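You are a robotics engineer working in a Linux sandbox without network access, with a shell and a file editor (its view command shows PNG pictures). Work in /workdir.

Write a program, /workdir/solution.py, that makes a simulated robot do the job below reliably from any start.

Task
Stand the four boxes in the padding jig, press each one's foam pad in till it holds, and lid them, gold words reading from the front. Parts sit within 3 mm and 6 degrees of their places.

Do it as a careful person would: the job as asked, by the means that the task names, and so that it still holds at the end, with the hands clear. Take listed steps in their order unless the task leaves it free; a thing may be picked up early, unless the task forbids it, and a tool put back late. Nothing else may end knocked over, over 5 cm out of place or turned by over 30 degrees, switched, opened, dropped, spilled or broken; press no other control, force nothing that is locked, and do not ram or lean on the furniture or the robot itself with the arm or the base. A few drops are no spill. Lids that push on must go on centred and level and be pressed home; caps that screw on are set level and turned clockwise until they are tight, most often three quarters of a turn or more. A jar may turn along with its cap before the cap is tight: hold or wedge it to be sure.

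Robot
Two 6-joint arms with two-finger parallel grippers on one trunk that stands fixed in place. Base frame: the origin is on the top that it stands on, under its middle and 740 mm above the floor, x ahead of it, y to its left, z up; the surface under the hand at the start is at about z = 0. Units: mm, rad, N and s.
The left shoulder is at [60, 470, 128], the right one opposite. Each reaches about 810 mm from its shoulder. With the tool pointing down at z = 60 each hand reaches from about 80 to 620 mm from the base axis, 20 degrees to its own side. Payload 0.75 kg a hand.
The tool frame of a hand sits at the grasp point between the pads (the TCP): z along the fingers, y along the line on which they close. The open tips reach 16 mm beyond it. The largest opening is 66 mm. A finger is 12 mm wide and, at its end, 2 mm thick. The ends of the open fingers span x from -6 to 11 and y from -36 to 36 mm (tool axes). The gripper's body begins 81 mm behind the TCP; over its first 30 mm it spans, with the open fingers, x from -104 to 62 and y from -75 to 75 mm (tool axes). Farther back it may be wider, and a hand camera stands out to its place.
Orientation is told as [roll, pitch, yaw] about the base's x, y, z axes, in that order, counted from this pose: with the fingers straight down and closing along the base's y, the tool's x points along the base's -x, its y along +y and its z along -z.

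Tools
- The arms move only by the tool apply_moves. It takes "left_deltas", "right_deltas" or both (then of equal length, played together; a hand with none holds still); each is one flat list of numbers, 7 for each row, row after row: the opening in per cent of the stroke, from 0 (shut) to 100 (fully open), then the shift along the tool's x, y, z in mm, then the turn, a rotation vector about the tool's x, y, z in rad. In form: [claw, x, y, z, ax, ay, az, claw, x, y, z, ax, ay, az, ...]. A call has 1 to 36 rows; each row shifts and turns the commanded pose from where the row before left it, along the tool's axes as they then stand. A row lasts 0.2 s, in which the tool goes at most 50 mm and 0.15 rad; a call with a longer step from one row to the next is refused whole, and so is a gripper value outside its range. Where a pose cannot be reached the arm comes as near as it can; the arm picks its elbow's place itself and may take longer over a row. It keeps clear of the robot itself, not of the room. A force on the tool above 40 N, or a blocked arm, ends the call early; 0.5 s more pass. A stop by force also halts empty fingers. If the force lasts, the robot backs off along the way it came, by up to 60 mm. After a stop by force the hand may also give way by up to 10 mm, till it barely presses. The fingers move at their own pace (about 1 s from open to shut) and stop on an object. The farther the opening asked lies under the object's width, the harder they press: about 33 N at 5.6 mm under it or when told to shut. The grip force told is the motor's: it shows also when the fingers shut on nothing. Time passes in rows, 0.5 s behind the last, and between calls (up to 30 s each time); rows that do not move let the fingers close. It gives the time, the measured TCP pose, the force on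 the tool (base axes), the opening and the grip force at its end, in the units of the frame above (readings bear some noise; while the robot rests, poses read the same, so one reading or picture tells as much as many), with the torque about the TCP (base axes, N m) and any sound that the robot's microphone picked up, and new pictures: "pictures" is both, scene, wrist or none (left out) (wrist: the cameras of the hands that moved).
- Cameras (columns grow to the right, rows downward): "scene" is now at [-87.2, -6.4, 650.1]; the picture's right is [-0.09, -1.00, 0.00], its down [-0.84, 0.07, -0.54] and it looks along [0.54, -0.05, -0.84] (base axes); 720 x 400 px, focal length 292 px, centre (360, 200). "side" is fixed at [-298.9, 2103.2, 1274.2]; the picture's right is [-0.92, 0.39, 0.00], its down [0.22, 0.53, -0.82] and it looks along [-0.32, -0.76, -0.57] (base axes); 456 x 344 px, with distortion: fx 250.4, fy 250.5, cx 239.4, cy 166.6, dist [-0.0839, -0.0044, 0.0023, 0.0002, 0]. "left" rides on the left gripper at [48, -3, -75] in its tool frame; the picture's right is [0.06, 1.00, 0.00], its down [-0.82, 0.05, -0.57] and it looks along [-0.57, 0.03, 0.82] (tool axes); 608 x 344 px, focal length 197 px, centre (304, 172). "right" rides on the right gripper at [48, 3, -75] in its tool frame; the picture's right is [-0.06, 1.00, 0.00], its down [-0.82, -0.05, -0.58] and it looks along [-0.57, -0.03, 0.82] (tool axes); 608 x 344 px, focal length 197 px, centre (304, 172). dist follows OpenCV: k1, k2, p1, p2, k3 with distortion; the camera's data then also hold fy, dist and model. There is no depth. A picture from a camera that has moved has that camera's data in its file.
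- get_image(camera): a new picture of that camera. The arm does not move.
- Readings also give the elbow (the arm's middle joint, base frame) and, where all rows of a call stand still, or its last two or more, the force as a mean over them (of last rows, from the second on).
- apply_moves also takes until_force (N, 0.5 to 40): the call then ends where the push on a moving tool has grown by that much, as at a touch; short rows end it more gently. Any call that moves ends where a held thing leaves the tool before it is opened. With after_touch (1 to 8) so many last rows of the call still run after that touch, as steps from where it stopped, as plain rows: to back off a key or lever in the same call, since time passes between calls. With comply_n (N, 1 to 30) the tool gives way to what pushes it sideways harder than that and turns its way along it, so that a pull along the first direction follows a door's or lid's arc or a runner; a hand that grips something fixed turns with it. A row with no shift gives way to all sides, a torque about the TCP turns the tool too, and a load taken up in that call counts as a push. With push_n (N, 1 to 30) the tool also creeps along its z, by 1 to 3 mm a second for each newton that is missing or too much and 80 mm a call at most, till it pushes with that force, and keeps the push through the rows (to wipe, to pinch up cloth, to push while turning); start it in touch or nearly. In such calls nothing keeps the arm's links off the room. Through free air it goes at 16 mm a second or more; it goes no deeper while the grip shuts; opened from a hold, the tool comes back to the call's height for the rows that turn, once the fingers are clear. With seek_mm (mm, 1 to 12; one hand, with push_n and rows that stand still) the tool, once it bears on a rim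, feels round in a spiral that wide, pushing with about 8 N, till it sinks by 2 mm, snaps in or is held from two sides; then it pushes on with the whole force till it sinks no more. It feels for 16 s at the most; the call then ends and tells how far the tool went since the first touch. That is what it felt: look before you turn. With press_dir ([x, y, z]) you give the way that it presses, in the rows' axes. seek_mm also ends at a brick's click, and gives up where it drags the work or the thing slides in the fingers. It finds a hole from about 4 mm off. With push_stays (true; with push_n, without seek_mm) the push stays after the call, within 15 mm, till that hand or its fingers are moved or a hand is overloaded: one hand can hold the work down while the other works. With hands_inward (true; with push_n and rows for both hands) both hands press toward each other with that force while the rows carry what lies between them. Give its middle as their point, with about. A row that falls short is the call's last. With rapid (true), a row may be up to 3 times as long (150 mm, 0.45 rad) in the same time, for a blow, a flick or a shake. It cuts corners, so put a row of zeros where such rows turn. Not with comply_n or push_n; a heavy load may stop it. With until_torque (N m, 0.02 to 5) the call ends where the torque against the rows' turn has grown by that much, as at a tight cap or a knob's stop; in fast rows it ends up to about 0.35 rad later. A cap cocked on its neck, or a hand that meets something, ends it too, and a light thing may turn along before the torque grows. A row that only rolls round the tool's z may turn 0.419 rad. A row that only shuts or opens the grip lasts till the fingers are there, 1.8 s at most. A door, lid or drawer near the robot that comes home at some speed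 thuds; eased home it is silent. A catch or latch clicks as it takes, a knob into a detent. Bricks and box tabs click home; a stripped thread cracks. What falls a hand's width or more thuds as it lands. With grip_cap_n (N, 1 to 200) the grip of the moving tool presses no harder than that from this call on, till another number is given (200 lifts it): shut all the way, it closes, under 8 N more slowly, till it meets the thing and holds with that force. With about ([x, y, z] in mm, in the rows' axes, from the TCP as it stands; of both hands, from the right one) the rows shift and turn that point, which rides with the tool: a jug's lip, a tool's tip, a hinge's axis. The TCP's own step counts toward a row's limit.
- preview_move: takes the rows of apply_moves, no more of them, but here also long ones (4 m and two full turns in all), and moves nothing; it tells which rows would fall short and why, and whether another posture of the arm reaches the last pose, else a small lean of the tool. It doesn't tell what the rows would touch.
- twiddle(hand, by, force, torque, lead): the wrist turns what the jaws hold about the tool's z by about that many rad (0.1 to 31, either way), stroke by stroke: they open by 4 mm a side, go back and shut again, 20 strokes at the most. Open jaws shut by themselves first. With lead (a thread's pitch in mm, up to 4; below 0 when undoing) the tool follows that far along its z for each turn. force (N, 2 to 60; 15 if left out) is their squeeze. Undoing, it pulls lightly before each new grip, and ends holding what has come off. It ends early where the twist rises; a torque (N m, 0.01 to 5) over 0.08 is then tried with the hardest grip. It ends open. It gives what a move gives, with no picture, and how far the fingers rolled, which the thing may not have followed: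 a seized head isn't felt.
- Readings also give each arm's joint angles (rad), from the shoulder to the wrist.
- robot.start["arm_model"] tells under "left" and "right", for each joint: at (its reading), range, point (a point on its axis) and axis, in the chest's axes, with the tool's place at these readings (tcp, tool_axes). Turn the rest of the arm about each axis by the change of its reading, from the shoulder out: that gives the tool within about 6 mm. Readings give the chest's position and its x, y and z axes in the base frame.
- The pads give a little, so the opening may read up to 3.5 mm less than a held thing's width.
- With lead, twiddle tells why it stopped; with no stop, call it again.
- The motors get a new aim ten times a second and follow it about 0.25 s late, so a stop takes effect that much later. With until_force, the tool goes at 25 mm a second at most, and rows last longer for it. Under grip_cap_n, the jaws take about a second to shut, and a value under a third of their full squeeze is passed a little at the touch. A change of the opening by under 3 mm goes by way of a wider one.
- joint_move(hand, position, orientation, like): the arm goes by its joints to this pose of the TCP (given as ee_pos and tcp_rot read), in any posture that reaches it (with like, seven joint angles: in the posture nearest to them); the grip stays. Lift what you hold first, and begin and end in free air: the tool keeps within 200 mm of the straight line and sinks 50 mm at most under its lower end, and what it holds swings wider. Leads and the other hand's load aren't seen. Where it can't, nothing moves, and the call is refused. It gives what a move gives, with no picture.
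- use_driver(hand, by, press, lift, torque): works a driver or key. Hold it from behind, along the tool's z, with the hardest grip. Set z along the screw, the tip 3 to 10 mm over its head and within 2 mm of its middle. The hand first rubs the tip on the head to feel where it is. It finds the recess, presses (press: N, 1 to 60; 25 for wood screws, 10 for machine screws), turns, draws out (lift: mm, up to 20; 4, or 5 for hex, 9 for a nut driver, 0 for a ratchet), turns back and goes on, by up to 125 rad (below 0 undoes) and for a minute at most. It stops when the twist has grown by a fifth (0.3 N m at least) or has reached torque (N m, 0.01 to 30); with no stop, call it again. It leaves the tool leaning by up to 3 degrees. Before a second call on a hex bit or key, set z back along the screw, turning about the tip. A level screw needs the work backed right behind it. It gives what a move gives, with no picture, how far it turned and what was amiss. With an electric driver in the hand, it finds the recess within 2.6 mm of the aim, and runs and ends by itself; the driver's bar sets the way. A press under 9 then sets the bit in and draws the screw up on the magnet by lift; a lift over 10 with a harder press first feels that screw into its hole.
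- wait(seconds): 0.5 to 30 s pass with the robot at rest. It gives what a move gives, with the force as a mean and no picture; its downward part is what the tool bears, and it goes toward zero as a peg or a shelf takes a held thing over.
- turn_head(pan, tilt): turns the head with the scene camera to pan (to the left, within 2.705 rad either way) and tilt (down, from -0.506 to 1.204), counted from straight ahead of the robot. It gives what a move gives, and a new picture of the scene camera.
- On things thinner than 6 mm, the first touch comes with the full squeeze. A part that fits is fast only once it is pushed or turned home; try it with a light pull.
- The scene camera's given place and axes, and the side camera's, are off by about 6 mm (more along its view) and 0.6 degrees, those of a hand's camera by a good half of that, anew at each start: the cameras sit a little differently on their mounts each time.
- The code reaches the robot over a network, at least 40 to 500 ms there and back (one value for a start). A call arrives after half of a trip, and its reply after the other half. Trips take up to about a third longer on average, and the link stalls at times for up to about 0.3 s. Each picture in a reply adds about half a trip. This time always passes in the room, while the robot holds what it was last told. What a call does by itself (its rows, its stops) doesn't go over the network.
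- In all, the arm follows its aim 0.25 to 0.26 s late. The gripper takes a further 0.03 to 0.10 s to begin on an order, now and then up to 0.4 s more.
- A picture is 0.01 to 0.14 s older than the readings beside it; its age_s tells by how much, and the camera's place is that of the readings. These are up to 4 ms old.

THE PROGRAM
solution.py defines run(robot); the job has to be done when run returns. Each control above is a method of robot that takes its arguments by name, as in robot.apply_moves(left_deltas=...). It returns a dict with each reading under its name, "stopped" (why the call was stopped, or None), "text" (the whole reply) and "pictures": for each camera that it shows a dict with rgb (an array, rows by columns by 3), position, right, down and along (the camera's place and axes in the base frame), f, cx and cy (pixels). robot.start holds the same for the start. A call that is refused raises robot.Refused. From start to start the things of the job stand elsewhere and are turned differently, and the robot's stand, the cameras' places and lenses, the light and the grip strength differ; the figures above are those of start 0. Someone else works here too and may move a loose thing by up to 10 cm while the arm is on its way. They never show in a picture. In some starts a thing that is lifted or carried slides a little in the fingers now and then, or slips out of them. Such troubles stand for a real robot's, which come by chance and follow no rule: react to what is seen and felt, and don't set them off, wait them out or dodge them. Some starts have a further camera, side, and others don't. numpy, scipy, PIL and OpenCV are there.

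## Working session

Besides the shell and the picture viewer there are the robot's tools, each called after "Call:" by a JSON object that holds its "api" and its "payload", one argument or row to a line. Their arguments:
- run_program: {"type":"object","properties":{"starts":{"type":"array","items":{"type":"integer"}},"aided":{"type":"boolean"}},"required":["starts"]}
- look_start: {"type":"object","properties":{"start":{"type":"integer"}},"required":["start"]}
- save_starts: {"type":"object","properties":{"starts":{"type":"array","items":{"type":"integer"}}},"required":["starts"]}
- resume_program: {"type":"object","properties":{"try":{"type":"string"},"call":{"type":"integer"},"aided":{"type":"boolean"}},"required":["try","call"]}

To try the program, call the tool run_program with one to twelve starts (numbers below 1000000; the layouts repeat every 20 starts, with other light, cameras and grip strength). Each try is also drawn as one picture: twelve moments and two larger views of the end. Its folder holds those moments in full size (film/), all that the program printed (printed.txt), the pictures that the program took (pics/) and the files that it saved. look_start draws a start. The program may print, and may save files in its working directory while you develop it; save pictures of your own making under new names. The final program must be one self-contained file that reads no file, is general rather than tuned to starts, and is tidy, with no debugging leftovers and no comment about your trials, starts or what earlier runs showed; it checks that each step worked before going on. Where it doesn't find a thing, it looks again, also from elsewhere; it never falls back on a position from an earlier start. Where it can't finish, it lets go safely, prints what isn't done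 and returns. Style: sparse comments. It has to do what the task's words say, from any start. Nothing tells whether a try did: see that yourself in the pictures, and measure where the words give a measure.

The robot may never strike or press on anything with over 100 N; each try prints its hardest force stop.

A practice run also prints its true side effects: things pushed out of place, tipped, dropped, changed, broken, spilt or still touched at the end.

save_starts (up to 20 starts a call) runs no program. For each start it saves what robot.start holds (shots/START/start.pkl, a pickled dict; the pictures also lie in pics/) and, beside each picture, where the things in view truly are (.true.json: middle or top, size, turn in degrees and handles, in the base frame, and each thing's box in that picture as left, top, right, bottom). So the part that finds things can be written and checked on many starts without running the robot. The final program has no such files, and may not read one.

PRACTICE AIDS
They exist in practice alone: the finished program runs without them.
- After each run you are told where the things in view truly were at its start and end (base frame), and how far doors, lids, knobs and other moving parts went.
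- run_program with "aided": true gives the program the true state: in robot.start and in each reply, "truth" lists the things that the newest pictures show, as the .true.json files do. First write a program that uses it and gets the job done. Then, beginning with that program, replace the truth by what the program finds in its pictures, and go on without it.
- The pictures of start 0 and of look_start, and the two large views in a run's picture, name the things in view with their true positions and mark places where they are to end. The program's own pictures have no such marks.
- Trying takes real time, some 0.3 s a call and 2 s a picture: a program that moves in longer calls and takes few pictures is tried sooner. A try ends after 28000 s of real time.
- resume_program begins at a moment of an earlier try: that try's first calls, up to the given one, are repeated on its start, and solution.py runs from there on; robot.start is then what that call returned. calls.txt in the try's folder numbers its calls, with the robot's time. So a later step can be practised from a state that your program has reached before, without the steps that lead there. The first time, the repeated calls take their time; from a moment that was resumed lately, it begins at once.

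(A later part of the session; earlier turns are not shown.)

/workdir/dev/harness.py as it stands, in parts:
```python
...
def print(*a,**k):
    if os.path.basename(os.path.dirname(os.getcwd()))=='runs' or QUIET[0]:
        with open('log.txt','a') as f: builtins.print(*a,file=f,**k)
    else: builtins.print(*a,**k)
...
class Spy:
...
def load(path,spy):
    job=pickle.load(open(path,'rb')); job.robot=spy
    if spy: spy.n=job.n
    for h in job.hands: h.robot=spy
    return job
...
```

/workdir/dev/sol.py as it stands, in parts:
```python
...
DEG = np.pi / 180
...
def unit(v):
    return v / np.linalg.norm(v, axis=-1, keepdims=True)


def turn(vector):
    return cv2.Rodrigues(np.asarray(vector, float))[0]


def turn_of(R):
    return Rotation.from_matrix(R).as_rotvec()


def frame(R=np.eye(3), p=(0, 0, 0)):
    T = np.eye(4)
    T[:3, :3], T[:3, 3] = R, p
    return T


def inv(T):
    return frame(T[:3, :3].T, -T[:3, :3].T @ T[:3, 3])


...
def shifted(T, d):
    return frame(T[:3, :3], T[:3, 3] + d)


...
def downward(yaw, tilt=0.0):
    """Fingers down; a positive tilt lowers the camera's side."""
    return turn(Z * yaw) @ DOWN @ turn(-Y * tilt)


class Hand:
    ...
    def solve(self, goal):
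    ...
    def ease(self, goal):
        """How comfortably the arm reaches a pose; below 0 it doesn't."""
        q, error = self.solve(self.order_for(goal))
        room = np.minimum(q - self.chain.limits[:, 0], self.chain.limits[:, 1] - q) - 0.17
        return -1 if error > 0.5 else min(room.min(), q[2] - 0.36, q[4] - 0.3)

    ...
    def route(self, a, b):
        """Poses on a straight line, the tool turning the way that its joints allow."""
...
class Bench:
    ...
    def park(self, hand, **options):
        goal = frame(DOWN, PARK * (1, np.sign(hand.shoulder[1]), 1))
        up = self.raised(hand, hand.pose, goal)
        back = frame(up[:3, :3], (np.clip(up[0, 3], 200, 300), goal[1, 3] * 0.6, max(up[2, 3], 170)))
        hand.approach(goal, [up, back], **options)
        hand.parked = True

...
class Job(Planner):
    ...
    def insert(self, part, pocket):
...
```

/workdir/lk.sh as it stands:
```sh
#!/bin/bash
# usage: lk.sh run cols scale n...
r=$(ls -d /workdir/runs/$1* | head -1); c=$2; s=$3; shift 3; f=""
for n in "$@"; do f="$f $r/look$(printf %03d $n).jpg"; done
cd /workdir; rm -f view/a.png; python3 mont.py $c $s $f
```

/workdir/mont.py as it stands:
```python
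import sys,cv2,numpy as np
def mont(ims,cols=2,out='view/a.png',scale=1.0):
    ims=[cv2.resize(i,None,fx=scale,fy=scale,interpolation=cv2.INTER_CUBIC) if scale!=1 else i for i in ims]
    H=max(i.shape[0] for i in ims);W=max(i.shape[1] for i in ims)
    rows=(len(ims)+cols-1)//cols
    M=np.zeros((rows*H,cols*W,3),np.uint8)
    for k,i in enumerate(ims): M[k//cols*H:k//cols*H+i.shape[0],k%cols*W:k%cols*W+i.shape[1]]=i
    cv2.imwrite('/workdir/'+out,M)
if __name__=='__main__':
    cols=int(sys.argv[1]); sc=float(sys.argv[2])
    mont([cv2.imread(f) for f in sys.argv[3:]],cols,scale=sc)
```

```bash
cd /workdir; grep 'look#' runs/016*/log.txt | cut -c1-250 | sed -n '20,200p' | grep -n -E '#(7[0-9]|14[0-9]|15[0-9]) '; ls runs/016*/look1[45]*.jpg
```

```text
17:  look#70 l  at [349.26 407.86  71.99] d [-0.34  0.09 -0.28] [-0.08 -0.06 -0.05] | ebox*:0.74/80 epad:1.00/95 | grip [ 0.82 -0.53 27.08] [-0.06 -0.05 -0.08]
18:  look#71 l  at [312.88 228.42  53.93] d [ 2.22  1.34 -6.34] [-0.23 -2.35  0.26] | ebox*:0.67/80 rpad:1.00/49 | grip [ 0.68 -0.6  27.26] [-0.11 -0.23 -0.08]
19:  look#76 l  at [306.35 231.91  82.7 ] d [-1.93  0.49 -3.84] [-0.14  1.27 -0.34] | ebox:0.21/149 epad:0.58/49 rpad:1.00/92
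54:  look#141 l  at [259.39  85.12  82.21] d [-0.05 -0.13 -0.01] [-0.13  0.01  0.02] | jig:1.00/199 rbox:0.83/70 rbox:0.91/104 ebox:0.77/22 ebox:0.86/88 rpad:1.00/19 rpad:1.00/17
55:  look#144 r  at [ 355.96 -121.46   76.39] d [ 4.96 -2.76  3.79] [ 1.05  0.32 -4.13] | jig:0.45/78 elid:0.01/70 elid:0.15/60 epad:0.43/110 ebox:0.56/96 ebox:0.42/33
56:  look#148 r  at [ 349.01 -115.55   73.05] d [-0.28 -0.01 -0.37] [ 0.03  0.17 -0.04] | jig:0.89/37 elid:0.01/72 elid:0.02/59 epad:0.42/108 ebox:0.39/90 ebox:0.56/38
57:  look#152 r  at [ 348.7  -114.17   72.72] d [-0.1  -0.01 -0.03] [0.02 0.07 0.03] | jig:0.84/39 elid:0.01/72 elid:0.01/58 epad:0.42/108 ebox:0.39/89 ebox:0.60/37
runs/016_start0/look141.jpg
runs/016_start0/look144.jpg
runs/016_start0/look148.jpg
runs/016_start0/look152.jpg
```

```bash
cd /workdir; ./lk.sh 016 2 0.75 71 76 144 141
```

```text
(no output)
```

View /workdir/view/a.png

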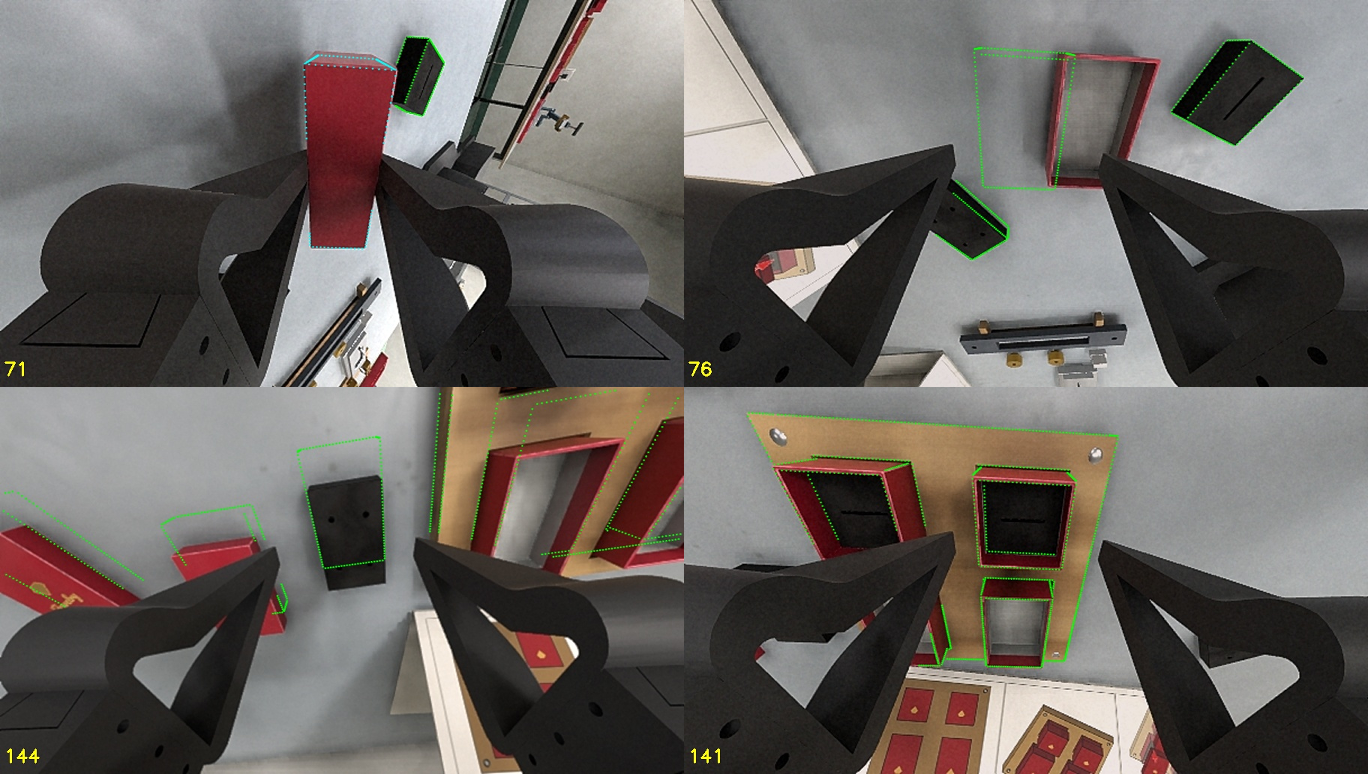

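```bash
cd /workdir; ls runs/016*/pics | head -3; ls runs/016*/pics | tail -12; python3 - <<'E'
import sys; sys.path.insert(0,'dev')
from harness import *
sys.path.insert(0,'.')
from mont import mont
j=load('runs/016_start0/look144.pkl',None); a=j.hands[1].picture['rgb'][...,::-1]
j=load('runs/016_start0/look076.pkl',None); b=j.hands[0].picture['rgb'][...,::-1]
g=lambda im:(255*(im/255.)**0.55).astype('u1')
c=cv2.imread('start0/pics/000_left.png'); d=cv2.imread('start0/pics/000_right.png')
mont([cv2.resize(g(a[60:200,240:380]),None,fx=3.5,fy=3.5,interpolation=cv2.INTER_CUBIC),cv2.resize(g(b[120:260,180:320]),None,fx=3.5,fy=3.5,interpolation=cv2.INTER_CUBIC),d[::-1,::-1]],3)
E
```

```text
000_left.json
000_left.png
000_right.json
178_right.json
178_right.png
181_scene.json
181_scene.png
182_right.json
182_right.png
185_scene.json
185_scene.png
186_right.json
186_right.png
189_scene.json
189_scene.png
```

View /workdir/view/a.png

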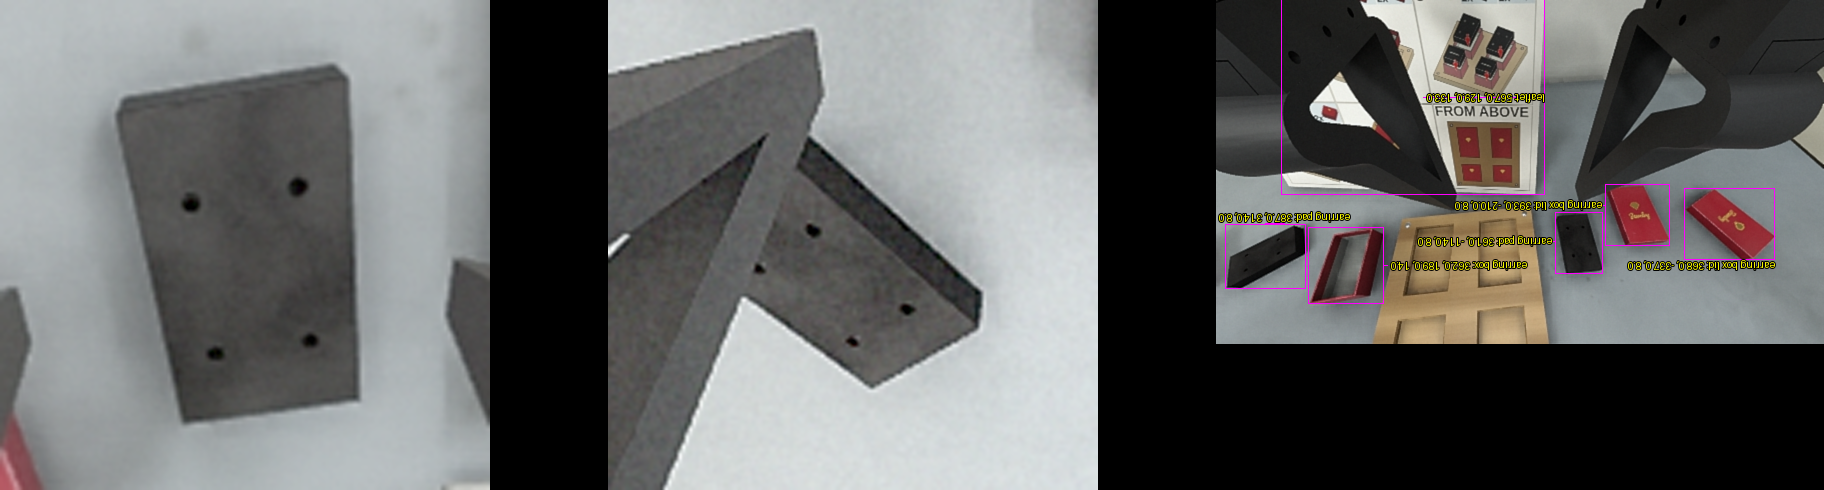

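```bash
cd /workdir; cp solution.py dev/full.py; cat > solution.py <<'E'
import sys,re; sys.path.insert(0,'/workdir/dev')
from harness import *
def run(robot):
    spy=Spy(robot); job=Job(spy); L=[]
    for h in job.hands: job.park(h)
    h=job.hands[0]; c=np.array([60,470,0])
    for d in (unit(X-0.4*Y),unit(0.4*X-Y)):
     for z in (15,45,80,130):
      for lean in (-20,0,12,25):
       out=[]
       for yaw in (-180,-90,-45,0,45,90):
        R=turn(np.cross(Z,d)*lean*DEG)@downward(np.arctan2(d[1],d[0])+yaw*DEG)
        a=frame(R,c+d*260+Z*z); b=shifted(a,-d*200)
        if h.ease(a)<0: out.append('--'); continue
        rows=[];at=h.command
        for o in h.route(at,a)[::-1][::4][::-1]+[b]:
            e=inv(at)@o; at=o; rows+=[100,*e[:3,3],*turn_of(e[:3,:3])]
        t=robot.preview_move(left_deltas=[float(x) for x in rows])['text']
        m=re.findall(r'short by ([\d.]+) mm',t); r=60+float(m[0]) if m else 0
        T=shifted(a,-d*(260-r)); q=h.solve(T)[0]
        out.append(f'{r:.0f}{"b" if "body" in t else "j"}({q[1]:.2f},{q[2]:.2f},{q[4]:.2f})')
       print(d[:2],z,lean,' '.join(out))
    print(t)
E
```

```text
(no output)
```

Call:
{"api": "run_program", "payload": {
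  "starts": [6],
  "aided": true
}}

```text
start 6: the program ran to its end; ended at 42 s after 164 calls; force stops 0; side effects: none; picture: runs/017_start6/film.png
truly, at the start (base frame, mm): 
truly, at the end (base frame, mm):
```

```bash
cd /workdir; cat runs/017*/log.txt | cut -c1-420
```

```text
[ 0.93 -0.37] 15 -20 -- 224b(-0.32,2.76,0.35) 203b(-0.41,2.82,0.38) 204b(-0.40,2.82,0.38) 193b(-0.45,2.85,0.39) 219b(-0.34,2.77,0.36)
[ 0.93 -0.37] 15 0 -- 178b(-0.29,2.67,0.76) 177b(-0.29,2.67,0.76) 143b(-0.43,2.78,0.79) 171b(-0.31,2.69,0.76) 176b(-0.29,2.68,0.76)
[ 0.93 -0.37] 15 12 -- 168b(-0.16,2.58,0.94) 165b(-0.17,2.59,0.94) 127b(-0.30,2.71,0.95) 158b(-0.20,2.61,0.94) 165b(-0.17,2.59,0.94)
[ 0.93 -0.37] 15 25 -- 156b(-0.02,2.49,1.12) 151b(-0.04,2.50,1.11) 119b(-0.13,2.61,1.10) 144b(-0.06,2.53,1.11) 155b(-0.03,2.49,1.11)
[ 0.93 -0.37] 45 -20 -- 195b(-0.58,2.79,0.58) 191b(-0.60,2.80,0.59) 154b(-0.81,2.89,0.72) 184b(-0.63,2.82,0.61) 195b(-0.58,2.79,0.58)
[ 0.93 -0.37] 45 0 -- 176b(-0.40,2.63,0.91) 169b(-0.43,2.65,0.92) 133b(-0.59,2.74,0.98) 163b(-0.45,2.66,0.93) 174b(-0.41,2.63,0.92)
[ 0.93 -0.37] 45 12 -- 165b(-0.27,2.54,1.08) 159b(-0.29,2.56,1.09) 126b(-0.42,2.66,1.11) 151b(-0.32,2.58,1.09) 165b(-0.27,2.54,1.08)
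[ 0.93 -0.37] 45 25 -- 157b(-0.12,2.45,1.25) 152b(-0.13,2.46,1.24) 128b(-0.21,2.54,1.24) 146b(-0.15,2.48,1.24) 156b(-0.12,2.45,1.25)
[ 0.93 -0.37] 80 -20 -- 172b(-0.80,2.76,0.84) 166b(-0.84,2.77,0.86) 127b(-1.08,2.83,1.04) 160b(-0.87,2.78,0.89) 173b(-0.80,2.75,0.84)
[ 0.93 -0.37] 80 0 -- 160b(-0.56,2.59,1.11) 154b(-0.58,2.61,1.12) 125b(-0.72,2.68,1.18) 149b(-0.60,2.62,1.13) 159b(-0.56,2.59,1.11)
[ 0.93 -0.37] 80 12 -- 156b(-0.40,2.50,1.25) 153b(-0.41,2.51,1.25) 126b(-0.51,2.58,1.28) 146b(-0.43,2.53,1.26) 157b(-0.39,2.50,1.25)
[ 0.93 -0.37] 80 25 -- 156b(-0.21,2.40,1.39) 152b(-0.22,2.41,1.39) 129b(-0.30,2.48,1.40) 146b(-0.24,2.43,1.39) 156b(-0.21,2.40,1.39)
[ 0.93 -0.37] 130 -20 -- 94b(-1.28,2.69,1.38) 91b(-1.30,2.70,1.39) 71b(-1.40,2.70,1.50) 87b(-1.32,2.70,1.41) 94b(-1.28,2.69,1.38)
[ 0.93 -0.37] 130 0 -- 92b(-0.94,2.59,1.49) 90b(-0.95,2.59,1.50) 64b(-1.08,2.62,1.59) 88b(-0.96,2.59,1.51) 92b(-0.94,2.59,1.49)
[ 0.93 -0.37] 130 12 -- 83b(-0.78,2.55,1.59) 82b(-0.79,2.55,1.59) 65b(-0.87,2.58,1.64) 82b(-0.79,2.55,1.59) 80b(-0.80,2.55,1.60)
[ 0.93 -0.37] 130 25 -- 69b(-0.64,2.53,1.69) 65b(-0.66,2.54,1.70) 0j(-0.97,2.66,1.89) 71b(-0.63,2.52,1.69) 69b(-0.64,2.53,1.69)
[ 0.37 -0.93] 15 -20 -- 215b(-0.36,2.79,0.36) 196b(-0.44,2.84,0.39) 194b(-0.45,2.85,0.39) 201b(-0.42,2.83,0.38) 213b(-0.36,2.79,0.36)
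[ 0.37 -0.93] 15 0 -- 174b(-0.30,2.68,0.76) 165b(-0.34,2.71,0.77) 152b(-0.39,2.75,0.78) 171b(-0.31,2.69,0.76) 174b(-0.30,2.68,0.76)
[ 0.37 -0.93] 15 12 -- 159b(-0.19,2.61,0.94) 151b(-0.22,2.63,0.94) 125b(-0.31,2.71,0.95) 161b(-0.19,2.60,0.94) 159b(-0.19,2.61,0.94)
[ 0.37 -0.93] 15 25 -- 148b(-0.05,2.52,1.11) 137b(-0.08,2.55,1.10) 118b(-0.13,2.62,1.09) 146b(-0.05,2.52,1.11) 148b(-0.05,2.52,1.11)
[ 0.37 -0.93] 45 -20 -- 194b(-0.58,2.79,0.58) 178b(-0.67,2.83,0.63) 152b(-0.83,2.89,0.73) 186b(-0.62,2.81,0.60) 195b(-0.58,2.79,0.58)
[ 0.37 -0.93] 45 0 -- 167b(-0.44,2.65,0.93) 159b(-0.47,2.67,0.94) 129b(-0.61,2.76,0.99) 166b(-0.44,2.65,0.93) 167b(-0.44,2.65,0.92)
[ 0.37 -0.93] 45 12 -- 158b(-0.30,2.56,1.09) 147b(-0.34,2.60,1.09) 122b(-0.44,2.67,1.12) 153b(-0.31,2.58,1.09) 156b(-0.30,2.57,1.09)
[ 0.37 -0.93] 45 25 -- 148b(-0.14,2.48,1.24) 136b(-0.18,2.52,1.24) 126b(-0.21,2.55,1.24) 145b(-0.15,2.49,1.24) 146b(-0.15,2.49,1.24)
[ 0.37 -0.93] 80 -20 -- 165b(-0.84,2.77,0.87) 157b(-0.89,2.78,0.90) 124b(-1.10,2.84,1.06) 162b(-0.86,2.78,0.88) 168b(-0.83,2.76,0.86)
[ 0.37 -0.93] 80 0 -- 152b(-0.59,2.61,1.12) 142b(-0.64,2.64,1.14) 122b(-0.73,2.68,1.19) 150b(-0.60,2.62,1.13) 151b(-0.60,2.62,1.12)
[ 0.37 -0.93] 80 12 -- 148b(-0.43,2.52,1.25) 137b(-0.47,2.55,1.27) 122b(-0.53,2.59,1.29) 147b(-0.43,2.53,1.26) 148b(-0.43,2.52,1.25)
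[ 0.37 -0.93] 80 25 -- 148b(-0.24,2.42,1.39) 136b(-0.28,2.46,1.40) 127b(-0.31,2.49,1.40) 146b(-0.24,2.43,1.39) 146b(-0.24,2.43,1.39)
[ 0.37 -0.93] 130 -20 -- 92b(-1.29,2.70,1.39) 90b(-1.30,2.70,1.40) 0j(-1.05,2.66,1.88) 88b(-1.31,2.70,1.41) 95b(-1.28,2.69,1.37)
[ 0.37 -0.93] 130 0 -- 89b(-0.95,2.59,1.50) 90b(-0.95,2.59,1.50) 0j(-1.40,2.66,1.88) 86b(-0.97,2.60,1.51) 93b(-0.93,2.59,1.49)
[ 0.37 -0.93] 130 12 -- 75b(-0.82,2.56,1.61) 82b(-0.79,2.55,1.59) 0j(-1.19,2.66,1.88) 80b(-0.80,2.55,1.60) 86b(-0.77,2.54,1.58)
[ 0.37 -0.93] 130 25 -- 69b(-0.64,2.53,1.69) 64b(-0.66,2.54,1.70) 0j(-0.97,2.66,1.89) 70b(-0.64,2.53,1.69) 69b(-0.64,2.53,1.69)
left hand would fall short: row 4 (row 4: the arm would meet the robot's body; short by 9.0 mm and 0.0 rad; no clear posture reaches the last pose from here)
```

```bash
cd /workdir; grep 'look#' runs/016*/log.txt | grep -E '#(9[3-9]|10[0-9]|1[123][0-9]) ' | sed 's/look#//; s/ \+/ /g' | cut -c1-250
```

```text
 94 l at [248.25 246.53 51.5 ] d [-0.03 0.14 -0.18] [ 0.07 -0.03 -0. ] | ebox*:0.79/136 rpad:0.93/88 | grip [-0.5 0.05 18.39] [ 0.01 -1.6 -0.02]
 96 l at [350.82 82.89 62.27] d [2.37 0.99 0.34] [-0.1 -0.85 0.06] | jig:0.53/163 ebox*:0.80/134 epad:0.90/48 rpad:1.00/27 rbox:0.88/12 rbox:0.86/79 ebox:0.65/75 | grip [-0.23 0.14 23.03] [ 0.02 0.76 -0.11]
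 97 l at [350.39 83.74 55.91] d [ 0.03 -0.16 -0.33] [-0.04 -0.03 -0.02] | jig:0.48/151 ebox*:0.78/134 epad:1.00/35 rbox:1.00/10 rbox:0.94/79 ebox:0.76/76 | grip [-0.21 0.19 23.58] [ 0.01 0.92 -0.1 ]
 98 l at [349.97 80.7 57.39] d [-0.19 0.04 0.28] [0.08 0.01 0.03] | jig:0.51/150 ebox*:0.81/135 epad:1.00/41 rbox:0.86/13 rbox:0.90/77 ebox:0.74/76 | grip [-0.22 0.2 23.61] [ 0.01 0.87 -0.11]
 99 l at [349.67 80.89 44.33] d [ 0.15 -0.22 -0.31] [0.25 0.09 0.07] | jig:0.49/118 ebox*:0.78/135 epad:1.00/27 rpad:1.00/24 rbox:0.87/13 rbox:0.91/89 ebox:0.85/71 | grip [-0.21 0.17 23.57] [ 0. 0.84 -0.11]
 101 l at [345.96 84.58 64.74] d [0.12 0.31 0.25] [-0.17 -0.01 -0.03] | jig:0.69/114 epad:1.00/48 epad:0.15/13 rbox:0.74/20 rbox:0.83/81 ebox:0.84/81 ebox:0.87/131
 102 l at [117.45 -26.52 79.76] d [-1.84 1.22 3.36] [-0.03 0.61 0.1 ] | jig:0.87/91 rlid:1.00/23 rlid:1.00/36 epad:1.00/48 rpad:1.00/84 rbox:0.72/66 rbox:0.37/13 ebox:0.90/48
 103 l at [116.94 -27.79 40.26] d [-0.62 0.28 0.16] [-0.11 0.03 -0.03] | jig:0.99/80 rlid:1.00/33 epad:1.00/52 rpad:0.97/95 rbox:0.68/78 ebox:0.72/37 ebox:0.67/16
 106 l at [115.68 -21.9 39.03] d [ 0.03 0.19 -0.29] [-0.04 -0.07 -0.02] | jig:0.94/77 rlid:1.00/10 epad:1.00/40 rpad*:1.00/72 rbox:0.80/78 ebox:0.90/28 ebox:0.52/9 | grip [ 0.06 0.12 18.37] [ 0.01 -0.62 -0.02]
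 107 l at [257.52 -8.02 82.72] d [ 1.46 -0.67 -1.61] [-0. -0.05 -0.03] | jig:1.00/166 rpad*:0.71/72 rbox:0.92/36 rbox:0.85/71 ebox:0.87/54 ebox:0.69/14 | grip [ 0.09 0.12 18.32] [ 0. -0.62 -0. ]
 108 l at [254.39 -7.99 73.15] d [-0.29 0.32 -0.14] [-0.02 0.06 -0.04] | jig:1.00/167 rpad*:0.96/71 rbox:0.92/9 rbox:0.80/65 ebox:0.90/82 ebox:0.68/14 | grip [ 0.6 0.1 17.84] [ 0.01 0.05 -0.02]
 109 l at [257.06 -6.98 72.23] d [0.16 0.04 0.29] [-0.1 0.02 0.03] | jig:1.00/169 rpad*:0.74/72 rbox:0.81/35 rbox:0.84/68 ebox:0.87/81 ebox:0.58/14 | grip [ 0.29 0.13 18.15] [ 0.01 -0.19 -0. ]
 110 l at [255.36 -8.11 73.39] d [-0.18 0.02 -0.15] [-0.05 0. -0.07] | jig:1.00/167 rpad*:0.89/72 rbox:0.79/11 rbox:0.85/66 ebox:0.92/81 ebox:0.67/14 | grip [ 0.16 0.14 18.32] [ 0. -0.4 -0. ]
 111 l at [256.21 -8.77 61.18] d [-0.1 0.05 0.13] [0.04 0.12 0.02] | jig:1.00/168 rpad*:0.98/47 rbox:0.74/36 rbox:0.84/64 ebox:0.80/92 ebox:0.54/14 | grip [ 0.45 0.11 18.04] [0.01 0.87 0.02]
 113 l at [254.51 -5.62 79.54] d [ 0.61 0.02 -0.34] [ 0.04 -0.2 0.07] | jig:1.00/169 rbox:0.90/104 rbox:0.75/63 ebox:0.81/88 ebox:0.82/30 rpad:0.85/14
 118 l at [257.24 -5.01 81.47] d [ 0.03 -0.19 0.13] [ 0.15 -0.12 0.04] | jig:1.00/177 rbox:0.85/104 rbox:0.84/64 ebox:0.83/88 ebox:0.91/40 rpad:0.97/35
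 120 l at [172.54 229.07 77.71] d [-2.37 0.08 -0.34] [0.45 0.19 0.47] | jig:0.65/79 rpad:1.00/85 rbox:0.50/44 ebox:0.79/59
 121 l at [172.16 230.4 77.03] d [ 1.1 -0.38 0.34] [-0.18 -0.34 -0.4 ] | rpad:0.80/85
 122 l at [170.97 231.83 43.41] d [-0.54 -0.07 0.03] [-0.03 0.05 0.02] | rpad:0.79/94
 125 l UNSURE at [166.57 236.22 49.42] d [0. 0. 0.] [0. 0. 0.] | rpad*:0.86/71 | grip [ 3.44 0.1 16.97] [ 0.01 -0.84 -0.02]
 127 l at [262.73 83.66 81.33] d [ 2.06 0.43 -0.89] [-0.03 0.26 -0.23] | jig:1.00/167 epad:1.00/13 rpad*:0.70/71 rbox:0.84/77 rbox:0.56/36 ebox:0.93/56 rpad:1.00/30 | grip [ 3.46 0.09 16.88] [ 0.01 -0.96 -0.02]
 128 l at [259.56 83.68 72.14] d [-0.22 -0.21 0.16] [ 0.1 -0.02 -0.03] | jig:1.00/165 rpad*:0.87/71 rbox:0.86/72 rbox:0.60/9 ebox:0.93/84 rpad:1.00/19 | grip [ 3.67 0.05 16.82] [ 0.01 -0.51 -0.01]
 129 l at [259.93 84.33 71.82] d [ 0.05 -0.15 0.09] [0.02 0.05 0.04] | jig:1.00/166 rpad*:0.85/71 rbox:0.86/73 rbox:0.51/10 ebox:0.94/84 rpad:1.00/20 | grip [ 3.58 0.06 16.91] [ 0.01 -0.62 -0.02]
 130 l at [259.27 83.23 71.25] d [-0.26 -0.1 0.03] [ 0.14 -0.03 -0.1 ] | jig:1.00/177 rpad*:0.83/71 rbox:0.86/71 rbox:0.46/9 ebox:0.96/85 rpad:1.00/19 | grip [ 3.81 0.05 16.7 ] [ 0. -0.27 -0.01]
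 131 l at [261.44 83.38 72.88] d [ 0.36 -0.05 0.13] [0.01 0.03 0.08] | jig:1.00/166 rpad*:0.71/71 rbox:0.82/76 rbox:0.81/35 ebox:0.96/82 rpad:1.00/23 | grip [ 3.63 0.07 16.87] [ 0.01 -0.54 -0.01]
 132 l at [260.3 82.44 72.66] d [-0.13 -0.14 -0.02] [ 0.07 -0.03 -0.02] | jig:1.00/165 rpad*:0.94/71 rbox:0.82/74 rbox:0.40/11 ebox:0.92/83 rpad:1.00/20 | grip [ 3.57 0.09 16.95] [ 0.01 -0.64 -0.02]
 133 l at [260.47 83.3 71.5 ] d [ 0.15 -0.02 0.15] [ 0.04 0.05 -0.06] | jig:1.00/166 rpad*:0.89/71 rbox:0.86/73 rbox:0.43/11 ebox:0.92/83 rpad:1.00/20 | grip [ 3.58 0.07 16.93] [ 0.01 -0.6 -0.02]
 134 l at [260.43 83.25 61.06] d [-0.29 -0.06 -0.09] [0.09 0.06 0.03] | jig:1.00/164 rpad*:0.99/46 rbox:0.83/69 rbox:0.74/31 ebox:0.90/93 rpad:1.00/18 | grip [ 3.8 0.02 16.64] [ 0. -0.32 -0.04]
 136 l at [257.11 86.18 84.71] d [ 0.31 0.21 -0.12] [-0.1 -0.11 0.04] | jig:1.00/187 rbox:0.80/71 rbox:0.77/102 ebox:0.84/8 ebox:0.90/88 rpad:1.00/20
```

```bash
cd /workdir; ./lk.sh 016 2 0.75 97 99 108 109
```

```text
(no output)
```

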